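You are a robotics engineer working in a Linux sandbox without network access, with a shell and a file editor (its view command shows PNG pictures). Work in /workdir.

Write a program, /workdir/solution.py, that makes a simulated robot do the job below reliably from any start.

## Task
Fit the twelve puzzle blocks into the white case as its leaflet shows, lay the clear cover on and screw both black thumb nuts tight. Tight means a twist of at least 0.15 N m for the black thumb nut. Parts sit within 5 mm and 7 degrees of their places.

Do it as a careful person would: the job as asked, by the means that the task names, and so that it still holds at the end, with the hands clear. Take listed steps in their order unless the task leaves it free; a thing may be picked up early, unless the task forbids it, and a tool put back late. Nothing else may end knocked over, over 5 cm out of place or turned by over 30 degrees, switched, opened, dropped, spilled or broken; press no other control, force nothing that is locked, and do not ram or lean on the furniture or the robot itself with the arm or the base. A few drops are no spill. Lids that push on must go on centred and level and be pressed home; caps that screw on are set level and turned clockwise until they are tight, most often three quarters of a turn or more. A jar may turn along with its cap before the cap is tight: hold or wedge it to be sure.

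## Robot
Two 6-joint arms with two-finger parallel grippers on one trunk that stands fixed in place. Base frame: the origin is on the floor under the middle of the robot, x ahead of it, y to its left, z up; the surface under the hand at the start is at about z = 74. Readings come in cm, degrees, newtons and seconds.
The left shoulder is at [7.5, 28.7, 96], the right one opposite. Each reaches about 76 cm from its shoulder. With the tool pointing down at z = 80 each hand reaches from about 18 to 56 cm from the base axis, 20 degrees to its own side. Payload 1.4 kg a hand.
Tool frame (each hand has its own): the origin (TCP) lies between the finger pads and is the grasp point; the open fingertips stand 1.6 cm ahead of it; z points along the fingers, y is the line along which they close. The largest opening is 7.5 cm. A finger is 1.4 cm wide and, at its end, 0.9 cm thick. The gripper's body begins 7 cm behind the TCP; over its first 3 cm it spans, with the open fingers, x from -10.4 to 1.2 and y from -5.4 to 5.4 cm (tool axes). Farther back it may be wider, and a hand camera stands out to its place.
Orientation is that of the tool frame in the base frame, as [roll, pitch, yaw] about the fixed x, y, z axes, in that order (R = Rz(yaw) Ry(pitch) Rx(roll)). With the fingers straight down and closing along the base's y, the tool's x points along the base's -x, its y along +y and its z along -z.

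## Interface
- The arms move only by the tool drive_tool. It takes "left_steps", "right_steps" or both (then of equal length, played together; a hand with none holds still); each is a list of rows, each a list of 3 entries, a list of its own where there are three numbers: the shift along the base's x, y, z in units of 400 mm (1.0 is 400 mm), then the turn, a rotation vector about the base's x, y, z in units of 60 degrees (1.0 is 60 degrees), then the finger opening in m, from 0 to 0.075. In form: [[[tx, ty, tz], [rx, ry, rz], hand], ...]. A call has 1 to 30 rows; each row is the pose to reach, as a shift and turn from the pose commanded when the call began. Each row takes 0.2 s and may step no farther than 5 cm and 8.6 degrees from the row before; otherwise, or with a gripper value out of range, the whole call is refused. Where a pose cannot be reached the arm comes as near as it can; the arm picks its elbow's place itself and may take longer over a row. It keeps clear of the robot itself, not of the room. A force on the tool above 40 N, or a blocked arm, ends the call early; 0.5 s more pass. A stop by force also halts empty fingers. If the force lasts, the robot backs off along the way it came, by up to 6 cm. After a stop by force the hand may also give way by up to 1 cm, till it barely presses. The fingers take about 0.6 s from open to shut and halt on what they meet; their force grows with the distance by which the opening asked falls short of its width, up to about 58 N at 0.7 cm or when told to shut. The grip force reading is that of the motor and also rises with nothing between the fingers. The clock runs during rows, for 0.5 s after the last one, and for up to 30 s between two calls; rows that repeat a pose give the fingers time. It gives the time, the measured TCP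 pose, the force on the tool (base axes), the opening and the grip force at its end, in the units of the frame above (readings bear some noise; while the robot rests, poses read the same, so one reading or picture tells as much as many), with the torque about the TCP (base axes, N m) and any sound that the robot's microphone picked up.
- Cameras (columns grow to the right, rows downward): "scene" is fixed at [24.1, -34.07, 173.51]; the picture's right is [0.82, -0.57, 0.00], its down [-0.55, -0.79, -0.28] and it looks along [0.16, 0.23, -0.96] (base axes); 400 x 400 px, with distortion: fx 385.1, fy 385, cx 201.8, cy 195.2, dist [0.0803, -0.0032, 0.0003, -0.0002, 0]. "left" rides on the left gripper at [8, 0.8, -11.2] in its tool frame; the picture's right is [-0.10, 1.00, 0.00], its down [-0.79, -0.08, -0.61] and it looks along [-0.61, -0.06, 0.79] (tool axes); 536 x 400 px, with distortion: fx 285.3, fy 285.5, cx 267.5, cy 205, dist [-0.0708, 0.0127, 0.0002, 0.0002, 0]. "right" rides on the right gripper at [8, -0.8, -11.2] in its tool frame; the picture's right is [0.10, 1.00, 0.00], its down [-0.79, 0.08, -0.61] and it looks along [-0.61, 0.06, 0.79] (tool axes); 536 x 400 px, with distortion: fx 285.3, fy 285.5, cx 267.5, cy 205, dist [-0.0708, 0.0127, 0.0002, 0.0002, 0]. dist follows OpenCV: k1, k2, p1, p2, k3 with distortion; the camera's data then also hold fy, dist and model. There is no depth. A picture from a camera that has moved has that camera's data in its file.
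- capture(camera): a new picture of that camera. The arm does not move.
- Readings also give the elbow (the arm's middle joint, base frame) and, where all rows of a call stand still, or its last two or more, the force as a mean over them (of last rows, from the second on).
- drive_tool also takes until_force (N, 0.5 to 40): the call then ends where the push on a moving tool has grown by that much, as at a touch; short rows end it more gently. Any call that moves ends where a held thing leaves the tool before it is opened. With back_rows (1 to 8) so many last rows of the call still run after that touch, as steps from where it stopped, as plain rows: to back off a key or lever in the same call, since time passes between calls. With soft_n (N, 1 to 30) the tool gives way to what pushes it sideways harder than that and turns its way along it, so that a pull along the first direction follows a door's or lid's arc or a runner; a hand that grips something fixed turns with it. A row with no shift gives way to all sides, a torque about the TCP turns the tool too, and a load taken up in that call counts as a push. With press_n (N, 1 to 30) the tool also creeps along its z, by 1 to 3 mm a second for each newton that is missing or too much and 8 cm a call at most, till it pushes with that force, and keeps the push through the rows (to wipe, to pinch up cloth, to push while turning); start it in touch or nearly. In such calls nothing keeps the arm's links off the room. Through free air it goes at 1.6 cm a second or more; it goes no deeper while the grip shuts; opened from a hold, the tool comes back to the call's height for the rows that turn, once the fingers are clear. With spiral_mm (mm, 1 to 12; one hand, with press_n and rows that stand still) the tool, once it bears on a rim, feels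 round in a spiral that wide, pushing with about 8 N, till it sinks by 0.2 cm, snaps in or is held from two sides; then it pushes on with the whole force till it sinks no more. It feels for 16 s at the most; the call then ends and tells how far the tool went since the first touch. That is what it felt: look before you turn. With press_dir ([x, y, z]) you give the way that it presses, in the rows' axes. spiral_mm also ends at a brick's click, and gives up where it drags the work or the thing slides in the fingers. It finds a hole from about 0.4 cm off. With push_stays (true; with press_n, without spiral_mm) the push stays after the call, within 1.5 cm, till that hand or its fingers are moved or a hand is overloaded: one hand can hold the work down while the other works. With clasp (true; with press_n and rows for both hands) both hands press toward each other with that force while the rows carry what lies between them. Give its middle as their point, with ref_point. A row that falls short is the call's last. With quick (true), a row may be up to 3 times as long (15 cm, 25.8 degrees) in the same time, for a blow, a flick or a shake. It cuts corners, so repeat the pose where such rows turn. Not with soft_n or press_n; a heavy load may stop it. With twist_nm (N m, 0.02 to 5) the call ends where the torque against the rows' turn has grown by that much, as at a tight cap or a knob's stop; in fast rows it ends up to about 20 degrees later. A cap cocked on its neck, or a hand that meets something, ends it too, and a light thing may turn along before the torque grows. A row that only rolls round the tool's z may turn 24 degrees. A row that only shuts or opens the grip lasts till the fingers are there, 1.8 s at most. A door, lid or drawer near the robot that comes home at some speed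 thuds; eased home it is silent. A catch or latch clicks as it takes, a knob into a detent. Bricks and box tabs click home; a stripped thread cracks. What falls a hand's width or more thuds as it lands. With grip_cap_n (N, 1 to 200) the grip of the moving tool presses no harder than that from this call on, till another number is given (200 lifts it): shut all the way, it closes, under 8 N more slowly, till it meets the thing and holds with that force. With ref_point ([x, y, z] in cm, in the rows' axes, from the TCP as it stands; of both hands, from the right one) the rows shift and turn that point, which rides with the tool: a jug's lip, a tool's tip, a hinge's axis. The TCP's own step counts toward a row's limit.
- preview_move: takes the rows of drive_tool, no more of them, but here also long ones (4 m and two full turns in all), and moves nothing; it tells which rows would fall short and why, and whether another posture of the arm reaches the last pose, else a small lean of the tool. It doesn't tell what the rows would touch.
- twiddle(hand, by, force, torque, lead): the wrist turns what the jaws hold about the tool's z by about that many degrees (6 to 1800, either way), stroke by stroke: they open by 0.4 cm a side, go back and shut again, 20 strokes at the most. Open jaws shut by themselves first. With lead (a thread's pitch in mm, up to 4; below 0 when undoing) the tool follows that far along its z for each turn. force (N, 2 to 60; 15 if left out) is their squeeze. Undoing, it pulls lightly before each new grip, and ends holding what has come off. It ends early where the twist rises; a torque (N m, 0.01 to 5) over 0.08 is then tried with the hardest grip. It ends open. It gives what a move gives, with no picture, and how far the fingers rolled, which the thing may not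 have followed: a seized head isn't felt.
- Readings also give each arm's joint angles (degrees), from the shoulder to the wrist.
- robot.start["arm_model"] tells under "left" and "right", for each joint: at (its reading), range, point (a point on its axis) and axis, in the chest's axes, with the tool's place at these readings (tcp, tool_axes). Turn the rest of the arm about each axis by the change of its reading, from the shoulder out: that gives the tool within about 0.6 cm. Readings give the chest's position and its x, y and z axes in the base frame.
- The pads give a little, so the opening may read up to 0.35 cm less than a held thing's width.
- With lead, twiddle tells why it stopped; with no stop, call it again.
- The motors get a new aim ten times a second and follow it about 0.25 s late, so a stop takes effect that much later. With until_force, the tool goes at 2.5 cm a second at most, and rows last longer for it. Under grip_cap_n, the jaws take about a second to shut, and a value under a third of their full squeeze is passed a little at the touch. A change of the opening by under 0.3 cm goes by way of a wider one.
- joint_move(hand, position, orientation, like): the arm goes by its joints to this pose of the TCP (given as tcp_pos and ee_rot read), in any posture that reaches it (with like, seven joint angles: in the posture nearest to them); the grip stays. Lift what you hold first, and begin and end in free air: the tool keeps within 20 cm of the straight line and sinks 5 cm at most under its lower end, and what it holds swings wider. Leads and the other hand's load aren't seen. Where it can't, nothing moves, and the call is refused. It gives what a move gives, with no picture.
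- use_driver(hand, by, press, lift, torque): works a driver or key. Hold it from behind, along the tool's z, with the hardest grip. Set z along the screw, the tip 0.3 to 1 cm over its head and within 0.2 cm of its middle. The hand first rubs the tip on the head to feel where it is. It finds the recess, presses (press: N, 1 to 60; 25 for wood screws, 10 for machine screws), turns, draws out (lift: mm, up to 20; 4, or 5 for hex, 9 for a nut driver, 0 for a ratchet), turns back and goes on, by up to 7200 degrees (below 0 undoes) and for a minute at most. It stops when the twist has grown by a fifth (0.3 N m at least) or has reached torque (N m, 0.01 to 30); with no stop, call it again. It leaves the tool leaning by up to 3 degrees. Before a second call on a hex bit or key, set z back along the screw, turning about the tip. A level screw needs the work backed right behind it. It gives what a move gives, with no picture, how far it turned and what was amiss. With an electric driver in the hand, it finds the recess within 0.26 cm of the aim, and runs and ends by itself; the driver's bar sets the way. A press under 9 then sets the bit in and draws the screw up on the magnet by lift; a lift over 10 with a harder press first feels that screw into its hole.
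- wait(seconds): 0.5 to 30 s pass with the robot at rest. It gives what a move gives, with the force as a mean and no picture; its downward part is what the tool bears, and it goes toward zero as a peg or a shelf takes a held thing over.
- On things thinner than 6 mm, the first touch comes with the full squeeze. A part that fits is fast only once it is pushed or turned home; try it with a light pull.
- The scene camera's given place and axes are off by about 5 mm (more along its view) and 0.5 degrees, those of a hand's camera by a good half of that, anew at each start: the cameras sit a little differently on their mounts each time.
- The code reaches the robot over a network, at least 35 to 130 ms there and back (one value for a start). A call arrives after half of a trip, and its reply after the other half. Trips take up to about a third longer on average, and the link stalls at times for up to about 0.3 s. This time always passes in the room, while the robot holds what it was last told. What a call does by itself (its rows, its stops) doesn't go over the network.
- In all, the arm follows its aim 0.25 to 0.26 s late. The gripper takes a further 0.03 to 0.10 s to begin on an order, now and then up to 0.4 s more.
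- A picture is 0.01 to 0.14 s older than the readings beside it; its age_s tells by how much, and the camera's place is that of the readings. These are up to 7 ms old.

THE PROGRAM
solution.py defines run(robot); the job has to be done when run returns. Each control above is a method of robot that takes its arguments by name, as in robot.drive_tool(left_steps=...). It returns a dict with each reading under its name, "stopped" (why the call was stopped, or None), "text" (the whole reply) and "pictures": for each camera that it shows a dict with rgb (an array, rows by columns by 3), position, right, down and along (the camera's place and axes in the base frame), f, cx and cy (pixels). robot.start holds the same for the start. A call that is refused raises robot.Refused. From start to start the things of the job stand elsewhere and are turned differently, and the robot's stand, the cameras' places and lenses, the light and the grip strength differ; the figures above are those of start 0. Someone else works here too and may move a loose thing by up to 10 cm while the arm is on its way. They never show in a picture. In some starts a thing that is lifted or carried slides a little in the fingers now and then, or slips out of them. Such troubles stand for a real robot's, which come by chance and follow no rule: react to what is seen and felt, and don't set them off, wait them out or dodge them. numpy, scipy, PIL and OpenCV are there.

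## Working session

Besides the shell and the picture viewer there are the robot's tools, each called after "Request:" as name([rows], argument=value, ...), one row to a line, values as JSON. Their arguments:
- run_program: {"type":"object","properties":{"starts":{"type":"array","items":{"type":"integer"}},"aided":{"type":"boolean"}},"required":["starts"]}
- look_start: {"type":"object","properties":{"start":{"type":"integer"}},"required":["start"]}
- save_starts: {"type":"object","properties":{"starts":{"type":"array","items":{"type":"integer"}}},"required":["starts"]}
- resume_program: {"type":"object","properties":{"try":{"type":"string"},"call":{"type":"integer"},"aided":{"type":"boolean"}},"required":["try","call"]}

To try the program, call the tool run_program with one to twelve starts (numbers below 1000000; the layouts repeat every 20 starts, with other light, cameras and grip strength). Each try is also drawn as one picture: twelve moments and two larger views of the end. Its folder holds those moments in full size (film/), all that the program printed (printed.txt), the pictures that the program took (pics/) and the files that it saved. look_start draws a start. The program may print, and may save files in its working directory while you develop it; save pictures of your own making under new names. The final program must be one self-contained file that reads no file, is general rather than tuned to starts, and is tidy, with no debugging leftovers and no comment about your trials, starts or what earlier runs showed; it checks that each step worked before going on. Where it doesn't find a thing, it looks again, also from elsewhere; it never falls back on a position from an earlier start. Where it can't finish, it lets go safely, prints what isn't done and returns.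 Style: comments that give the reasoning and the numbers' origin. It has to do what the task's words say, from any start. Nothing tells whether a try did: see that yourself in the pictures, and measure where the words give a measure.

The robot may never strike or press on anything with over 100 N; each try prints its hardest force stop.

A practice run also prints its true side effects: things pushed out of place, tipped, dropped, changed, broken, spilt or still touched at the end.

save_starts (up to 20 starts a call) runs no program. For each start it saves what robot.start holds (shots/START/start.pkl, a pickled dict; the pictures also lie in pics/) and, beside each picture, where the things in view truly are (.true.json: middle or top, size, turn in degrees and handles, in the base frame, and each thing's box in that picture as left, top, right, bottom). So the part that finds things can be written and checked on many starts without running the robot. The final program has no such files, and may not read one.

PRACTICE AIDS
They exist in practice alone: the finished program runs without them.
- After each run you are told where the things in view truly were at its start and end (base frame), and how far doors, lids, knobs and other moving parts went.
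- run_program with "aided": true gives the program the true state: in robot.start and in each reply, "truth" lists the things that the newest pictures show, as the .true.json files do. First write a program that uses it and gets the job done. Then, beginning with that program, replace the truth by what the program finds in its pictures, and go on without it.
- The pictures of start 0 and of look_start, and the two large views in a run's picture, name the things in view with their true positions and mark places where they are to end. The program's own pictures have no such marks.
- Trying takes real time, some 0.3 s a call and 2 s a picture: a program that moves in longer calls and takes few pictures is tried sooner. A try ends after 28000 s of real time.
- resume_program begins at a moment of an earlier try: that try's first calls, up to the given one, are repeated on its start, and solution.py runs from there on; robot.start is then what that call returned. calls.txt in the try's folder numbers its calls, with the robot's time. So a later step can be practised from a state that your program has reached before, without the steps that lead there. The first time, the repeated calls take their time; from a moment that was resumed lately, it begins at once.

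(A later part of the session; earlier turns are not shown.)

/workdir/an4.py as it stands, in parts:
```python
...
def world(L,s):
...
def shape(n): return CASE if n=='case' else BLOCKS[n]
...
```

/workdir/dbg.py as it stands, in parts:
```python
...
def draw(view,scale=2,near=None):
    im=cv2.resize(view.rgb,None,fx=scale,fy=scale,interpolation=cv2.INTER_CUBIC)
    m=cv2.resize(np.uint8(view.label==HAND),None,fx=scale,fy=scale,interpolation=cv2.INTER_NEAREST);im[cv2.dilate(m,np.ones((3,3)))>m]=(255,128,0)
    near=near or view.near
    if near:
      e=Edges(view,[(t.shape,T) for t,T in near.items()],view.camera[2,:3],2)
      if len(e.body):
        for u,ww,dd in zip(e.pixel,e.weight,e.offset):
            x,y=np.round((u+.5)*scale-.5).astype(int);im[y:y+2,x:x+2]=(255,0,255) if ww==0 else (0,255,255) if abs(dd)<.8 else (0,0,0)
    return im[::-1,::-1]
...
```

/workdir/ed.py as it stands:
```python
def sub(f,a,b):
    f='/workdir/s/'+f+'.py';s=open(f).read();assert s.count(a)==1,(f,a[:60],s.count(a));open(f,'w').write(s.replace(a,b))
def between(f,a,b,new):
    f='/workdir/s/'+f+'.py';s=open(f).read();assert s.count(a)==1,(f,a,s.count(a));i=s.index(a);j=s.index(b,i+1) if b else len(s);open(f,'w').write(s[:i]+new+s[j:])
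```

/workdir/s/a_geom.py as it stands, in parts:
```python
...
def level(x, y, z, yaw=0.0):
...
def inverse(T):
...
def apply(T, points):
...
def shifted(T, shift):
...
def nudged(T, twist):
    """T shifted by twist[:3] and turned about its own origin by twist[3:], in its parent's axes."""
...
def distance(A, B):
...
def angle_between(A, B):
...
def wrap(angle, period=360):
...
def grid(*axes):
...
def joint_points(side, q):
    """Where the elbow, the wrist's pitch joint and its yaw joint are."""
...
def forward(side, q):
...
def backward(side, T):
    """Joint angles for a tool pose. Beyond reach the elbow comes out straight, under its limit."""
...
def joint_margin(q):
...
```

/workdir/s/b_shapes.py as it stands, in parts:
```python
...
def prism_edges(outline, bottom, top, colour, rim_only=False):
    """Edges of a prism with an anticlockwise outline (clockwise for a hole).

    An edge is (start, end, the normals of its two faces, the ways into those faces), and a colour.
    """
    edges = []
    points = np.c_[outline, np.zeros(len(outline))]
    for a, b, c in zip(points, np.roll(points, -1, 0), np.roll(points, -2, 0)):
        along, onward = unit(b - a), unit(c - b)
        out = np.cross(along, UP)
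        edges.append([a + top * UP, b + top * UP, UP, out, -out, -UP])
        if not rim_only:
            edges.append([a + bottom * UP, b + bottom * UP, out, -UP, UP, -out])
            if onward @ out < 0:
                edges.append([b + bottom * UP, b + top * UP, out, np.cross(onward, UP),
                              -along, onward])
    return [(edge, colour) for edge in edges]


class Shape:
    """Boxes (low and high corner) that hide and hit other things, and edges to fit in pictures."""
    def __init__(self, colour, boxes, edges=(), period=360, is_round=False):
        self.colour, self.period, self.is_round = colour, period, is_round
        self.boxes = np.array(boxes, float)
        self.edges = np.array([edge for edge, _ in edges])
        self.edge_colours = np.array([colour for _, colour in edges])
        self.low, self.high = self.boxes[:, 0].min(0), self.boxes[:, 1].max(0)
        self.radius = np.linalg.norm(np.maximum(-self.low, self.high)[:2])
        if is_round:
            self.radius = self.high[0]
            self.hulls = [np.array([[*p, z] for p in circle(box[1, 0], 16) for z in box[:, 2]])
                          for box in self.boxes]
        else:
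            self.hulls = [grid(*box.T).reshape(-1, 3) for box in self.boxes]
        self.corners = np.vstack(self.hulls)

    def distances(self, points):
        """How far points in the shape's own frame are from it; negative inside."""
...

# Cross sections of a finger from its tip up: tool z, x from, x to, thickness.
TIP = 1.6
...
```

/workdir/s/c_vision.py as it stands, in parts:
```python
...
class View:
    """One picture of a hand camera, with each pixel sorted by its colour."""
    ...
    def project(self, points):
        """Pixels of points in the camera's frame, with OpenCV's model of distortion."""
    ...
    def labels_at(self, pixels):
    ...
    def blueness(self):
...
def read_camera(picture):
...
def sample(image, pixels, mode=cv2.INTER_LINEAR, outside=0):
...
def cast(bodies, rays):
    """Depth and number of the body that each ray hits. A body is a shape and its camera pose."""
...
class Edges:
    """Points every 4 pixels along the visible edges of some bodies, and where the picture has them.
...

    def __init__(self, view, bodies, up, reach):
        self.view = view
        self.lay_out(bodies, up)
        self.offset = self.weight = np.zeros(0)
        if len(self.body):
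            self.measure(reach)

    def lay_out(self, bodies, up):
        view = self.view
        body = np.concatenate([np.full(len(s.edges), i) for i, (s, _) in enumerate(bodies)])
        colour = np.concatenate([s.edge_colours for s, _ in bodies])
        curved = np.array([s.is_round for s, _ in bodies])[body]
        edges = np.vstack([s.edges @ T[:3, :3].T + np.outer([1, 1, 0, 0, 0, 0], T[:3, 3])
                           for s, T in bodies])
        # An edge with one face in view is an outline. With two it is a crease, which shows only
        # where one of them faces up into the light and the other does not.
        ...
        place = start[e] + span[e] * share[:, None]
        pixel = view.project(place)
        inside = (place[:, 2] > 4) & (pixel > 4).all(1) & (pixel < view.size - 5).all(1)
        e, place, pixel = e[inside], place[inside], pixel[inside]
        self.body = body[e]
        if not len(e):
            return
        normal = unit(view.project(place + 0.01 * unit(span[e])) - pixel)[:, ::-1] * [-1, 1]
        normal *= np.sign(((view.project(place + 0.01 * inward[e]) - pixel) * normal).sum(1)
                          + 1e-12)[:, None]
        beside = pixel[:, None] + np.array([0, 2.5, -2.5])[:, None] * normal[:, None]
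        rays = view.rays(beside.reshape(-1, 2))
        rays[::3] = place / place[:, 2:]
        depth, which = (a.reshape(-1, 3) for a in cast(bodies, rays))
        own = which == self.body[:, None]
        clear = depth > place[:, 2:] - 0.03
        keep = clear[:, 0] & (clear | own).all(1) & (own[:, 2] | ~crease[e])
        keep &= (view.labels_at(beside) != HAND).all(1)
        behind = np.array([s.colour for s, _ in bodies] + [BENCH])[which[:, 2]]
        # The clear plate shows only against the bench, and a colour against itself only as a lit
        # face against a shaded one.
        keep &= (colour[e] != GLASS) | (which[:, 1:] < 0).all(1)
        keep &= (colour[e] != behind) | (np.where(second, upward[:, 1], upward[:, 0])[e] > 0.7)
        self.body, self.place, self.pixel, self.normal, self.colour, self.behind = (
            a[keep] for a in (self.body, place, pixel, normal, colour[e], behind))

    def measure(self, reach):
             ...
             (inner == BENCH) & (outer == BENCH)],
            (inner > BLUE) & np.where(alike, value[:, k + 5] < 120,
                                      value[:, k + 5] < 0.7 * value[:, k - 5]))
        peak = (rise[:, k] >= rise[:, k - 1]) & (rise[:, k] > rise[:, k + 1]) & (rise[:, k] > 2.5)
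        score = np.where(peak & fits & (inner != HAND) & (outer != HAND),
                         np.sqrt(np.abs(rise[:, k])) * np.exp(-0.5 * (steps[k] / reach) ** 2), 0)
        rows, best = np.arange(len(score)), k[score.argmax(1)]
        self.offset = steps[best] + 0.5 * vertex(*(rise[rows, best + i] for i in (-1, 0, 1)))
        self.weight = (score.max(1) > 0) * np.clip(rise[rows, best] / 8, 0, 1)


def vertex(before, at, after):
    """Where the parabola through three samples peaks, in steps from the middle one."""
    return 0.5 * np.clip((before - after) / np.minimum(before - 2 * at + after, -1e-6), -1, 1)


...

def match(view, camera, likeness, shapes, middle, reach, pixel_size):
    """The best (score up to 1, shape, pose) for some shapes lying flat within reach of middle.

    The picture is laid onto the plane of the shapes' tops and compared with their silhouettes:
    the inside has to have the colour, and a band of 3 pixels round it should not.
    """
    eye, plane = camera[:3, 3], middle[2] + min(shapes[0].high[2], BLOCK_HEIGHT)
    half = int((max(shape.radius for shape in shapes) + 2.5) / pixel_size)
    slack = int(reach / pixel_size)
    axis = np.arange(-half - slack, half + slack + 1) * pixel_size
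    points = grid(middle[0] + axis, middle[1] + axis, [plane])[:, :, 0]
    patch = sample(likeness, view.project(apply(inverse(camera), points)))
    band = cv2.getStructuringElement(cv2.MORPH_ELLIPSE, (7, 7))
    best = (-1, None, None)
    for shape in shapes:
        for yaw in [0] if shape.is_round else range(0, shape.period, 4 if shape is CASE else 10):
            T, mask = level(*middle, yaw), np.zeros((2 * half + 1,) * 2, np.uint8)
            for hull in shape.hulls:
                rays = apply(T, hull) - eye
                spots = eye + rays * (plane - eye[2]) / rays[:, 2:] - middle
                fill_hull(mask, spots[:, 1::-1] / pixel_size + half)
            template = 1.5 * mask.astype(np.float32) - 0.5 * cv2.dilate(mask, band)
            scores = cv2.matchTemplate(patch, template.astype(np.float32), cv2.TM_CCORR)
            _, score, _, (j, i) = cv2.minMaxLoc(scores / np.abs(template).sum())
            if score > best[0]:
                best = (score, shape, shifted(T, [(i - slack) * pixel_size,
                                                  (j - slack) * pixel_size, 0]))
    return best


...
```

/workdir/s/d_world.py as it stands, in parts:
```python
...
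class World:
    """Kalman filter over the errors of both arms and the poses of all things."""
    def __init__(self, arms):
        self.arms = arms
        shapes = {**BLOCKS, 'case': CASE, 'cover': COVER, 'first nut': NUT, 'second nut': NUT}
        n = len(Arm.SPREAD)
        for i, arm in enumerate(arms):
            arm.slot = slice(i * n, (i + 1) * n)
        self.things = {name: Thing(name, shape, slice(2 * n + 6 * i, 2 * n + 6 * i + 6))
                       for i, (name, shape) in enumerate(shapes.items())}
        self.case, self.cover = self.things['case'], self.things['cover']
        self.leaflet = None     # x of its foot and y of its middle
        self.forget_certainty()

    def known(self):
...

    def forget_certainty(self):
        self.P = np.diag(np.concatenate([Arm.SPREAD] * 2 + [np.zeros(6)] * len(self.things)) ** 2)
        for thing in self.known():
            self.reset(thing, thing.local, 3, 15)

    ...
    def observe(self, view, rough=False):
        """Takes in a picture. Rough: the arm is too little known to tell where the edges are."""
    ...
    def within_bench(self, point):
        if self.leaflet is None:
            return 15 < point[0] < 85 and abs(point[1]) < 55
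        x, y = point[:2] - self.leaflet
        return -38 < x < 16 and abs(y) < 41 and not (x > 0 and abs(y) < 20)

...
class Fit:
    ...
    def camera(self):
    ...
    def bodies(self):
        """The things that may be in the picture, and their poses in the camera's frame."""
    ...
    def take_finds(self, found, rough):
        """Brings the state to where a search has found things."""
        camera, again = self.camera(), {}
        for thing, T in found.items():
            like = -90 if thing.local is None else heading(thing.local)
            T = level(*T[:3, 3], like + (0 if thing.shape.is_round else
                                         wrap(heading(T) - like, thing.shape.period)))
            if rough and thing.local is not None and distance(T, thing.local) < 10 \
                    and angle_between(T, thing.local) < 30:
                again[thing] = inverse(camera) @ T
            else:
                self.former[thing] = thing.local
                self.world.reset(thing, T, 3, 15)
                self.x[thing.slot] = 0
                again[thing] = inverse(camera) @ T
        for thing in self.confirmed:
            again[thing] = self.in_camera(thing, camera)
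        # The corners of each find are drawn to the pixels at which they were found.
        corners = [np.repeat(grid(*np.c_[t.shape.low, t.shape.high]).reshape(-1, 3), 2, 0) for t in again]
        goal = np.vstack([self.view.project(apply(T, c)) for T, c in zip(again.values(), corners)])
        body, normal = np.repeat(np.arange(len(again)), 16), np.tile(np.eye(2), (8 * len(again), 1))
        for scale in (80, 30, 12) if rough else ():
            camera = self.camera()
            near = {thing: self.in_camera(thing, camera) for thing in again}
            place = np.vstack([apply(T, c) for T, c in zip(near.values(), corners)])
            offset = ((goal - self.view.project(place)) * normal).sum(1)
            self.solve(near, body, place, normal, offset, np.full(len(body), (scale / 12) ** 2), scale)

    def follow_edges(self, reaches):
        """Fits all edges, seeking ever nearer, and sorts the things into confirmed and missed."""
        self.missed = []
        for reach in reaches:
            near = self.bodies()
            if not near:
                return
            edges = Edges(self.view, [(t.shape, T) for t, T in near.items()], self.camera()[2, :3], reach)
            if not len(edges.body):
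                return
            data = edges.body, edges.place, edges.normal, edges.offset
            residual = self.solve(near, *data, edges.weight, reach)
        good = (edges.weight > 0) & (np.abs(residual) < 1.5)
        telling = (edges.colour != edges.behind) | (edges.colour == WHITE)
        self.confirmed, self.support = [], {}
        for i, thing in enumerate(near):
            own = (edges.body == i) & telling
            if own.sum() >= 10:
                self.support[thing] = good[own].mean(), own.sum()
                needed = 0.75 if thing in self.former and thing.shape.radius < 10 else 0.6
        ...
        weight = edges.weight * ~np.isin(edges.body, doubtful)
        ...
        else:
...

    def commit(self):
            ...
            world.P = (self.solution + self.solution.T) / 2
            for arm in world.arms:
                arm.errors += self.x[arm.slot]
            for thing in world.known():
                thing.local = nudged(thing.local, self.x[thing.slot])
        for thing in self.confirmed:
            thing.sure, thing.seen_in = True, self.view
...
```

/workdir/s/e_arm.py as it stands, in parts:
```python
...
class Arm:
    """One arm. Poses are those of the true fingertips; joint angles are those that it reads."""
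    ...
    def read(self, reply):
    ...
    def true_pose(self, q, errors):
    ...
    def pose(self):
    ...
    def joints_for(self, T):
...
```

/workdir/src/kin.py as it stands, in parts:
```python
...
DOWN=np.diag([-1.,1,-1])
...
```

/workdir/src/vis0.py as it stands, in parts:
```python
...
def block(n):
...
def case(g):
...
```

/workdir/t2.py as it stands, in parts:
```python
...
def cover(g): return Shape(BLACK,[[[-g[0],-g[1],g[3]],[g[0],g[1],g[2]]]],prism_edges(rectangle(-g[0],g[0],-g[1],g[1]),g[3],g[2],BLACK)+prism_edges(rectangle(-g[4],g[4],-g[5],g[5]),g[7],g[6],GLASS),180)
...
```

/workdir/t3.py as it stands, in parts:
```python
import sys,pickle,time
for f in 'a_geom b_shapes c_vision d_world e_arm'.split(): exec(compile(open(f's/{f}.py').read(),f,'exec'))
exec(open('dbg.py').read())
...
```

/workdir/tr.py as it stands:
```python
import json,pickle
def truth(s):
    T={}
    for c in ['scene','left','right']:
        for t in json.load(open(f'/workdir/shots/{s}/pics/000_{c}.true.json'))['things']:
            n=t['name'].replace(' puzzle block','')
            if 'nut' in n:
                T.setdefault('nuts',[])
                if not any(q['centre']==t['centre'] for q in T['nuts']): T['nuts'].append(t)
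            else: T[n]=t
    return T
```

```bash
cd /workdir; python3 - <<'E'
from ed import *
# thin side faces, leaflet as occluder, dark backgrounds
sub('b_shapes','''        edges.append([a + top * UP, b + top * UP, UP, out, -out, -UP])
        if not rim_only:
            edges.append([a + bottom * UP, b + bottom * UP, out, -UP, UP, -out])''','''        side = (top - bottom) * UP
        edges.append([a + top * UP, b + top * UP, UP, out, -out, -side])
        if not rim_only:
            edges.append([a + bottom * UP, b + bottom * UP, out, -UP, side, -out])''')
sub('b_shapes','the ways into those faces','the ways across those faces')
sub('b_shapes','# Cross sections of a finger','''# The leaflet is 42 cm wide and leans back by 18 degrees; the next job's stands 15 cm to its right.
# Both are given in that leaning frame, from the middle of the foot.
LEAFLET_LEAN = 18
LEAFLETS = Shape(WHITE, [[[0, -21, 0], [14, 21, 36]], [[-0.5, -90, 0], [14, -35.5, 45]]])
# From the same point, level: the wall, the rack on the left and the next job's parts on the right.
ROOM = Shape(BENCH, [[[15, -99, 0], [30, 99, 99]], [[-45, 47, -9], [30, 60, 99]],
                     [[-35, -99, 0], [15, -39, 2]], [[-35, -99, 0], [15, -48, 8]]])
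# The part of the bench that belongs to this job, as far as the yellow tape.
BENCH_X, BENCH_Y = (-34.0, 13.5), (-35.5, 35.5)

# Cross sections of a finger''')
sub('b_shapes','self.edges = np.array([edge for edge, _ in edges])','self.edges = np.array([edge for edge, _ in edges]).reshape(-1, 6, 3)')
sub('c_vision','''    def __init__(self, view, bodies, up, reach):
        self.view = view
        self.lay_out(bodies, up)''','''    def __init__(self, view, bodies, screens, up, reach):
        self.view = view
        self.lay_out(bodies, screens, up)''')
sub('c_vision','def lay_out(self, bodies, up):','def lay_out(self, bodies, screens, up):')
sub('c_vision','''        normal *= np.sign(((view.project(place + 0.01 * inward[e]) - pixel) * normal).sum(1)
                          + 1e-12)[:, None]
''','''        breadth = 100 * ((view.project(place + 0.01 * inward[e]) - pixel) * normal).sum(1)
        normal *= np.sign(breadth + 1e-12)[:, None]
''')
sub('c_vision','cast(bodies, rays))','cast(bodies + screens, rays))')
sub('c_vision','''        keep &= (view.labels_at(beside) != HAND).all(1)
        behind = np.array([s.colour for s, _ in bodies] + [BENCH])[which[:, 2]]''','''        keep &= (view.labels_at(beside) != HAND).all(1)
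        keep &= (np.abs(breadth) > 4) | (colour[e] == GLASS)        # or it blurs into the next edge
        behind = np.array([s.colour for s, _ in bodies + screens] + [BENCH])[which[:, 2]]''')
sub('c_vision','''        self.weight = (score.max(1) > 0) * np.clip(rise[rows, best] / 8, 0, 1)
''','''        self.weight = (score.max(1) > 0) * np.clip(rise[rows, best] / 8, 0, 1)
        # A point that is not found speaks against its body, unless it cannot be expected to show:
        # a crease, the clear plate, or black on black.
        middle = len(steps) // 2
        self.telling = ~alike[:, 0] & ((self.weight > 0) | (self.colour != GLASS) & (
            (self.colour != BLACK) | (value[:, middle - 8:middle + 8].max(1) > 90)))
''')
sub('c_vision','self.offset = self.weight = np.zeros(0)','self.offset = self.weight = self.telling = None')
sub('c_vision','def match(view','''def find_leaflet(views, case):
    """x of the leaflet's foot and y of its middle: where white paper borders on the brown bench."""
    slope = ry(LEAFLET_LEAN)[:, 2]
    images = [(view, np.float32(np.where(view.label == HAND, np.nan,
                                         view.blueness() > view.arm.bench_blueness + 0.07)))
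              for view in views]

    def contrast(inside, outside):
        total = 0
        for view, white in images:
            to_camera = inverse(view.arm.true_pose(view.q, view.arm.errors) @ view.arm.mount)
            a, b = (sample(white, view.project(apply(to_camera, points)), outside=np.nan)
                    for points in (inside, outside))
            total = total + np.nansum(a - b, 1)
        return total

    xs, ys = case[0, 3] + np.arange(16, 33, 0.2), case[1, 3] + np.arange(-12, 12, 0.2)
    foot = grid(xs, case[1, 3] + np.arange(-14, 15), [TABLE])[:, :, 0]
    x = xs[sum(contrast(foot + (0.5 + d) * slope, foot - [d, 0, 0]) for d in (0.4, 1, 2)).argmax()]
    middle = grid([x], ys, [TABLE])[0] + np.arange(1, 16, 0.5)[:, None] * slope
    y = ys[sum(contrast(middle + [0, s * (21 - d), 0], middle + [0, s * (21 + d), 0])
               for d in (0.4, 1) for s in (-1, 1)).argmax()]
    return level(x, y, TABLE)


def match(view''')
sub('d_world',"self.leaflet = None     # x of its foot and y of its middle","self.leaflet = None     # level frame at the middle of its foot")
sub('d_world',"x, y = point[:2] - self.leaflet","x, y, _ = point - self.leaflet[:3, 3]")
sub('d_world','''            edges = Edges(self.view, [(t.shape, T) for t, T in near.items()], self.camera()[2, :3], reach)''','''            camera = self.camera()
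            edges = Edges(self.view, [(thing.shape, T) for thing, T in near.items()],
                          [(shape, inverse(camera) @ T) for shape, T in self.world.fixtures()[:1]],
                          camera[2, :3], reach)''')
sub('d_world','''        telling = (edges.colour != edges.behind) | (edges.colour == WHITE)
''','')
sub('d_world','own = (edges.body == i) & telling','own = (edges.body == i) & edges.telling')
sub('d_world','    def forget_certainty(self):','''    def fixtures(self):
        if self.leaflet is None:
            return []
        return [(LEAFLETS, self.leaflet @ pose(ry(LEAFLET_LEAN), 0)), (ROOM, self.leaflet)]

    def review(self, views):
        """Goes through the first pictures afresh, now that their edges are known to pair up.

        The first big corrections leave a bias in a linearised filter. The second pass sheds it,
        and the third settles the state after the arms' errors were drawn back toward zero.
        """
        for last in False, True:
            self.forget_certainty()
            pull = np.concatenate([arm.errors / arm.SPREAD ** 2 for arm in self.arms])
            for view in views:
                self.observe(view)
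            if not last:
                self.change(-self.P[:, :len(pull)] @ pull)

    def change(self, x):
        for arm in self.arms:
            arm.errors += x[arm.slot]
        for thing in self.known():
            thing.local = nudged(thing.local, x[thing.slot])

    def forget_certainty(self):''')
sub('d_world','''            for arm in world.arms:
                arm.errors += self.x[arm.slot]
            for thing in world.known():
                thing.local = nudged(thing.local, self.x[thing.slot])
        for thing in self.confirmed''','''            world.change(self.x)
        for thing in self.confirmed''')
s=open('dbg.py').read().replace("near.items()],view.camera","near.items()],[],view.camera");open('dbg.py','w').write(s)
open('s/e_arm.py','w').write(open('s/e_arm.py').read().rstrip()+'''

    def picture(self):
        return View(self.robot.capture(camera=self.side)['pictures'][self.side], self)

    def play(self, path, opening=None, **options):
        """Drives through a list of joint angles, a row each. Gives why it was stopped, or None."""
        if opening is not None:
            self.aimed_opening = min(opening, 7.5)
        poses = [forward(self.side, q) for q in path]
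        for first in range(0, len(poses), 20):
            steps = [gap(self.commanded, T) for T in poses[first:first + 20]]
            rows = [[(step[:3] / 40).tolist(), (np.degrees(step[3:]) / 60).tolist(),
                     max(self.aimed_opening, 0) / 100] for step in steps]
            reply = self.robot.drive_tool(**{self.side + '_steps': rows}, **options)
            self.read(reply)
            self.commanded = poses[first + len(rows) - 1]
            stopped = reply['stopped'] or ('out of reach' if 'out of reach' in reply['text'] else None)
            if stopped:
                self.commanded = self.read_pose
                return stopped
        return None

    @property
    def aim(self):
        return backward(self.side, self.commanded)

    def rows(self, start, end, step):
        """Joint angles from start to end, at most step cm and 7.5 degrees of the tool apart."""
        for n in itertools.count(1):
            path = np.linspace(start, end, n + 1)
            poses = [forward(self.side, q) for q in path]
            if all(distance(a, b) < step and angle_between(a, b) < 7.5
                   for a, b in zip(poses, poses[1:])):
                return list(path[1:])

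    def grip(self, opening):
        return self.play([self.aim], opening)


''')
E
cat > s/f_plan.py <<'E'
# ------------------------------------------------------------------------------------ planning

def hand_points(opening):
    """Points over the hand in the tool frame, each with the room that it needs round it.

    The fingers are taken 1.4 cm wide and 0.9 cm thick at least, as the robot's description has it.
    """
    points = []
    for z in [*np.arange(TIP, -1.2, -0.4), -2, -3, -4, -5, -6]:
        x0, x1, thickness = (np.interp(-z, -FINGER[:, 0], FINGER[:, i]) for i in (1, 2, 3))
        for x in np.linspace(min(x0, -0.7), 0.7, 4):
            points += [[x, s * (opening / 2 + y), z, 0.25 * max(0, -z - 1)]
                       for s in (-1, 1) for y in (0, max(thickness, 0.9))]
    palm = grid(np.linspace(-10.4, 1.2, 5), np.linspace(-5.4, 5.4, 5), [-7, -10], [1.0])
    camera_and_motor = [[8.5, 0, -12, 4], [4, 0, -13, 3], [-4.4, 0, -13, 5.5], [-4.4, 0, -17, 5.5]]
    return np.vstack([points, palm.reshape(-1, 4), camera_and_motor])


HAND_SHUT = hand_points(0)
HAND_GROWTH = hand_points(1) - HAND_SHUT


def surface_points(shape):
    """Points along the edges of a shape, no more than 5 mm apart."""
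    return np.vstack([np.linspace(a, b, int(np.linalg.norm(b - a) / 0.5) + 1, endpoint=False)
                      for a, b in shape.edges[:, :2]])


class Obstacles:
    """Everything that an arm has to keep clear of, but for some things."""

    def __init__(self, world, without=()):
        self.bodies = world.fixtures()
        for thing in world.known():
            if thing not in without and not thing.holder:
                self.bodies += [(shape, thing.local) for shape in
                                ([COVER, COVER_PLATE] if thing.shape is COVER else [thing.shape])]
        self.inverses = [inverse(T) for _, T in self.bodies]
        self.middles = np.array([T[:3, 3] for _, T in self.bodies]).reshape(-1, 3)
        self.radii = np.array([shape.radius + shape.high[2] for shape, _ in self.bodies])

    def room(self, points, needed=0, most=2.0):
        """The least distance from some points to any obstacle, up to most."""
        needed = np.broadcast_to(needed, len(points))
        near = np.linalg.norm(points[:, None] - self.middles, axis=2) - needed[:, None] \
            < self.radii + most
        for i in np.nonzero(near.any(0))[0]:
            local = apply(self.inverses[i], points[near[:, i]])
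            most = min(most, (self.bodies[i][0].distances(local) - needed[near[:, i]]).min())
        return most

    def clearance(self, arm, q, tool, opening, load=None):
        """Room left round an arm in a pose. A load is a set of points in the tool frame."""
        hand = HAND_SHUT + opening * HAND_GROWTH
        elbow, pitch, yaw = joint_points(arm.side, q + arm.errors[:6])
        points = np.vstack([apply(tool, hand[:, :3]), np.linspace(elbow, pitch, 5), yaw])
        needed = np.r_[hand[:, 3], [5.0] * 6]
        if load is not None:
            points, needed = np.vstack([points, apply(tool, load)]), np.r_[needed, np.zeros(len(load))]
        return min(self.room(points, needed), (points[:, 2] - needed).min() - TABLE)


class Grasp:
    """A way to hold a thing: the tool's pose in the thing's frame, and the width between the pads."""

    def __init__(self, shape, middle, width, yaw, tilt, depth, cost):
        R = rz(yaw) @ ry(-tilt) @ DOWN
        # The pads are to meet the thing round that middle, with their lowest corner at that depth.
        corner = R @ [0.57 * np.sign(tilt), 0, TIP]
        sideways = (R @ [-0.15, 0, TIP - 0.3])[:2]
        self.tool = pose(R, [*(middle - sideways), shape.high[2] - depth - corner[2]])
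        self.width, self.tilt = width, tilt
        self.cost = cost + (tilt / 25) ** 2
        self.opening = min(width + 1.4, 7.5)


TILTS = (0, 12, -12, 22, 32, 42)        # leaning the fingers outward adds up to 17 cm of reach


def block_grasps(block, depth):
    """Grasps across every straight run of cells that leave the fingers clear of the block."""
    grasps = []
    for yaw in 0, 90, 180, 270:
        turn = rz(yaw)[:2, :2]
        cells = np.round(block.cells @ turn, 2)         # x along the pads, y from pad to pad
        runs = set()
        for x, y in cells:
            line = set(cells[cells[:, 0] == x, 1])
            low = high = y
            while round(low - CELL, 2) in line:
                low = round(low - CELL, 2)
            while round(high + CELL, 2) in line:
                high = round(high + CELL, 2)
            runs.add((x, low, high))
        for x, low, high in sorted(runs):
            width = high - low + CELL - 0.1
            for shift, tilt in itertools.product((0, -0.3, 0.3), TILTS if width < 7 else ()):
                off_centre = abs(x + shift - cells[:, 0].mean())
                grasp = Grasp(block, turn @ [x + shift, (low + high) / 2], width, yaw, tilt, depth,
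                              0.25 * off_centre ** 2 + abs(shift) + 0.3 * (width > 6))
                if all(block.distances(apply(grasp.tool, (HAND_SHUT + w * HAND_GROWTH)[:, :3])).min()
                       > 0.12 for w in (width + 0.3, grasp.opening)):
                    grasps.append(grasp)
    return grasps


def grasps_for(shape, depth):
    if shape is NUT:
        return [Grasp(NUT, np.zeros(2), 2.55, yaw, tilt, depth, 0)
                for yaw in range(0, 360, 15) for tilt in TILTS]
    if shape is COVER:
        return [Grasp(COVER, np.zeros(2), 4.4 if yaw % 180 else 1.4, yaw, tilt, depth, 0)
                for yaw in (0, 90, 180, 270) for tilt in TILTS]
    return block_grasps(shape, depth)


def strain(arm, obstacles, tool, opening, least_room):
    """What speaks against working at a tool pose and above it; infinite if it cannot be done."""
    if joint_margin(backward(arm.side, tool) - arm.errors[:6]) < -5:
        return np.inf
    q = arm.joints_for(tool)
    margin = min(joint_margin(q), joint_margin(arm.joints_for(shifted(tool, 4 * UP))))
    if margin < 3:
        return np.inf
    room = obstacles.clearance(arm, q, tool, opening)
    if room < least_room:
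        return np.inf
    return (max(0, 20 - margin) / 12) ** 2 + (max(0, least_room + 0.4 - room) / 0.4) ** 2


E
cat > t4.py <<'E'
import sys,pickle,time
for f in 'a_geom b_shapes c_vision d_world e_arm f_plan'.split(): exec(compile(open(f's/{f}.py').read(),f,'exec'))
exec(open('dbg.py').read())
from tr import truth
NAMES=dict(straight='I',squat='P',branched='Y',corner='V',elbow='L',cross='X',forked='F',zigzag='Z',arch='U',hammer='T',stair='W',stepped='N')
class R: pass
def make(s):
    r=R();r.start=pickle.load(open(f'shots/{s}/start.pkl','rb'));arms=[Arm(r,'left'),Arm(r,'right')];w=World(arms);T=truth(s)
    f=lambda t,y=None:level(*t['centre'][:2],74,t['yaw'] if y is None else -90+wrap(t['yaw']+90,180))
    for n,k in NAMES.items(): w.things[k].local=f(T[n])
    w.case.local=f(T['puzzle case'],1);w.cover.local=f(T['window cover'],1)
    for n,t in zip(('first nut','second nut'),T['nuts']): w.things[n].local=f(t)
    a=arms[0];v=View(r.start['pictures']['scene'],a);cam=read_camera(r.start['pictures']['scene'])
    a.bench_blueness=np.percentile(sample(v.blueness(),v.project(apply(inverse(cam),grid(np.arange(33,53),np.arange(-26,27),[74])[:,:,0]))),15)
    class A: errors=0;mount=np.eye(4);bench_blueness=a.bench_blueness;true_pose=lambda q,e:cam
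    v.arm=A;w.leaflet=find_leaflet([v],w.case.local)
    return w
if __name__=='__main__':
  t0=time.time();G={n:grasps_for(BLOCKS[n],.7) for n in ORDER};print({n:len(g) for n,g in G.items()},time.time()-t0)
  GN=grasps_for(NUT,.9);GC=grasps_for(COVER,1.2)
  for s in range(20):
    w=make(s);o='';t0=time.time()
    for n in [*ORDER,'cover','first nut','second nut']:
        t=w.things[n];ob=Obstacles(w,[t]);g=G.get(n,GC if n=='cover' else GN)
        F=[(c+x.cost,a,x) for a in w.arms for x in g for c in [strain(a,ob,t.local@x.tool,x.opening,.25)] if c<np.inf]
        if n in G or n=='cover':
            goal=w.case.local@(t.shape.home if n in G else level(0,0,BOSS))
            D=[c+strain(a,ob,goal@level(0,0,.9*(n in G),y)@x.tool,x.width+.6,.05) for c,a,x in F for y in range(0,360,t.shape.period)]
            t.local=goal;d=min(D,default=np.inf)
        else: d=0
        o+=' %s:%s'%(n[:2],'NONE' if not F else '%.1f'%d if d<np.inf else '-(%.1f)'%min(f[0] for f in F))
    print(s,(w.leaflet-w.case.local)[:2,3],o,'%.0fs'%(time.time()-t0))
E
OMP_NUM_THREADS=1 python3 t4.py
```

```text
Traceback (most recent call last):
  File "/workdir/t4.py", line 2, in <module>
    for f in 'a_geom b_shapes c_vision d_world e_arm f_plan'.split(): exec(compile(open(f's/{f}.py').read(),f,'exec'))
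                                                                           ~~~~~~~^^^^^^^^^^^^^^^^^^^^^^^^^^^^^^^^^^^
  File "e_arm", line 3
    def picture(self):
IndentationError: unexpected indent
```

```bash
cd /workdir; ls; wc -l s/*.py; cat s/a_geom.py
```

```text
an1.py
an10.py
an11.py
an12.py
an13.py
an14.py
an2.py
an3.py
an4.py
an5.py
an5b.py
an6.py
an7.py
an8.py
an9.py
dbg.py
ed.py
fing.pkl
fit6.pkl
fit6b.pkl
fit6c.pkl
mont.py
pics
runs
s
shots
solution.py
src
start0
t1.py
t1b.py
t2.py
t3.py
t3b.py
t4.py
tr.py
v
  153 s/a_geom.py
  176 s/b_shapes.py
  352 s/c_vision.py
  287 s/d_world.py
   40 s/e_arm.py
  130 s/f_plan.py
 1138 total
"""Fit twelve puzzle blocks into their case, lay the cover on and screw down two thumb nuts.

The blocks have 1 mm of play, while the arms' readings are off by up to a centimetre and several
degrees. So everything is measured with the hand cameras: the edges of known shapes are fitted to
each picture, and one Kalman filter holds both the poses of the things and the errors of the arms.
Each transfer is planned against a collision model, watched, and checked once it is done.

Units are cm, degrees and newtons; only rotation vectors are in radians. A pose is a 4 x 4 matrix.
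"""
import itertools

import cv2
import numpy as np
from scipy.ndimage import gaussian_filter1d

TABLE = 74.0                        # height of the bench, from the robot's description
UP = np.array([0.0, 0.0, 1.0])
DOWN = np.diag([-1.0, 1.0, -1.0])   # the tool with its fingers straight down


# ------------------------------------------------------------------------------------ geometry

def rx(angle):
    c, s = np.cos(np.radians(angle)), np.sin(np.radians(angle))
    return np.array([[1, 0, 0], [0, c, -s], [0, s, c]])


def ry(angle):
    c, s = np.cos(np.radians(angle)), np.sin(np.radians(angle))
    return np.array([[c, 0, s], [0, 1, 0], [-s, 0, c]])


def rz(angle):
    c, s = np.cos(np.radians(angle)), np.sin(np.radians(angle))
    return np.array([[c, -s, 0], [s, c, 0], [0, 0, 1]])


def pose(rotation, position):
    T = np.eye(4)
    T[:3, :3], T[:3, 3] = rotation, position
    return T


def level(x, y, z, yaw=0.0):
    return pose(rz(yaw), (x, y, z))


def inverse(T):
    return pose(T[:3, :3].T, -T[:3, 3] @ T[:3, :3])


def apply(T, points):
    return points @ T[:3, :3].T + T[:3, 3]


def shifted(T, shift):
    return pose(T[:3, :3], T[:3, 3] + shift)


def nudged(T, twist):
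    """T shifted by twist[:3] and turned about its own origin by twist[3:], in its parent's axes."""
    return pose(cv2.Rodrigues(np.array(twist[3:], float))[0] @ T[:3, :3], T[:3, 3] + twist[:3])


def gap(A, B):
    """The twist that nudges A onto B."""
    R = B[:3, :3] @ A[:3, :3].T
    # OpenCV rounds the tiniest turns to nothing; for those the skew part is exact enough.
    turn = (R - R.T)[[2, 0, 1], [1, 2, 0]] / 2 if R.trace() > 2.9999 else cv2.Rodrigues(R)[0].ravel()
    return np.concatenate([B[:3, 3] - A[:3, 3], turn])


def distance(A, B):
    return np.linalg.norm(A[:3, 3] - B[:3, 3])


def angle_between(A, B):
    return np.degrees(np.linalg.norm(gap(A, B)[3:]))


def bearing(vector):
    return np.degrees(np.arctan2(vector[1], vector[0]))


def heading(T):
    return bearing(T[:3, 0])


def lean(T):
    return np.degrees(np.arccos(np.clip(T[2, 2], -1, 1)))


def wrap(angle, period=360):
    return (angle + period / 2) % period - period / 2


def unit(vectors):
    return vectors / (np.linalg.norm(vectors, axis=-1, keepdims=True) + 1e-12)


def grid(*axes):
    return np.stack(np.meshgrid(*axes, indexing='ij'), -1).astype(float)


# ---------------------------------------------------------------------------------- kinematics

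# Closed form of the chain in robot.start["arm_model"]. The joints are azimuth, shoulder, elbow,
# wrist pitch, wrist yaw and roll. The TCP lies 4.4 cm off the roll axis.
SHOULDERS = {'left': np.array([6.0, 30.0, 96.0]), 'right': np.array([6.0, -30.0, 96.0])}
OFFSET, UPPER_ARM, FOREARM, WRIST, ELBOW_BEND = 2.0, 26.4, 25.224, 7.4, 13.76
TCP_FROM_WRIST = np.array([4.4, 0.0, 16.633])
Q_MIN = np.array([-148.0, -88.0, 20.0, -88.0, -88.0, -118.0])
Q_MAX = np.array([148.0, 118.0, 175.0, 88.0, 88.0, 118.0])


def link_angles(q):
    return np.radians([q[1], q[1] + q[2] - ELBOW_BEND, q[1] + q[2] + q[3]])


def joint_points(side, q):
    """Where the elbow, the wrist's pitch joint and its yaw joint are."""
    angles, lengths = link_angles(q), np.array([UPPER_ARM, FOREARM, WRIST])
    out, up = OFFSET + np.cumsum(lengths * np.sin(angles)), np.cumsum(lengths * np.cos(angles))
    azimuth = np.radians(q[0])
    return SHOULDERS[side] + np.c_[out * np.cos(azimuth), out * np.sin(azimuth), up]


def forward(side, q):
    R = rz(q[0]) @ ry(q[1] + q[2] + q[3]) @ rx(q[4]) @ rz(q[5])
    return pose(R, joint_points(side, q)[2] + R @ TCP_FROM_WRIST)


def backward(side, T):
    """Joint angles for a tool pose. Beyond reach the elbow comes out straight, under its limit."""
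    wrist = T[:3, 3] - T[:3, :3] @ TCP_FROM_WRIST - SHOULDERS[side]
    azimuth = bearing(wrist)
    M = rz(-azimuth) @ T[:3, :3]
    pitch = np.arctan2(M[0, 2], M[2, 2]) % (2 * np.pi)
    out = np.hypot(*wrist[:2]) - OFFSET - WRIST * np.sin(pitch)
    up = wrist[2] - WRIST * np.cos(pitch)
    elbow = np.arccos(np.clip((out ** 2 + up ** 2 - UPPER_ARM ** 2 - FOREARM ** 2)
                              / (2 * UPPER_ARM * FOREARM), -1, 1))
    shoulder = np.arctan2(out, up) - np.arctan2(FOREARM * np.sin(elbow),
                                                UPPER_ARM + FOREARM * np.cos(elbow))
    shoulder, elbow, pitch = np.degrees([shoulder, elbow, pitch]) + [0, ELBOW_BEND, 0]
    return np.array([azimuth, shoulder, elbow, pitch - shoulder - elbow,
                     np.degrees(np.arcsin(np.clip(-M[1, 2], -1, 1))), bearing([M[1, 1], M[1, 0]])])


def joint_margin(q):
    return np.minimum(q - Q_MIN, Q_MAX - q).min()
```

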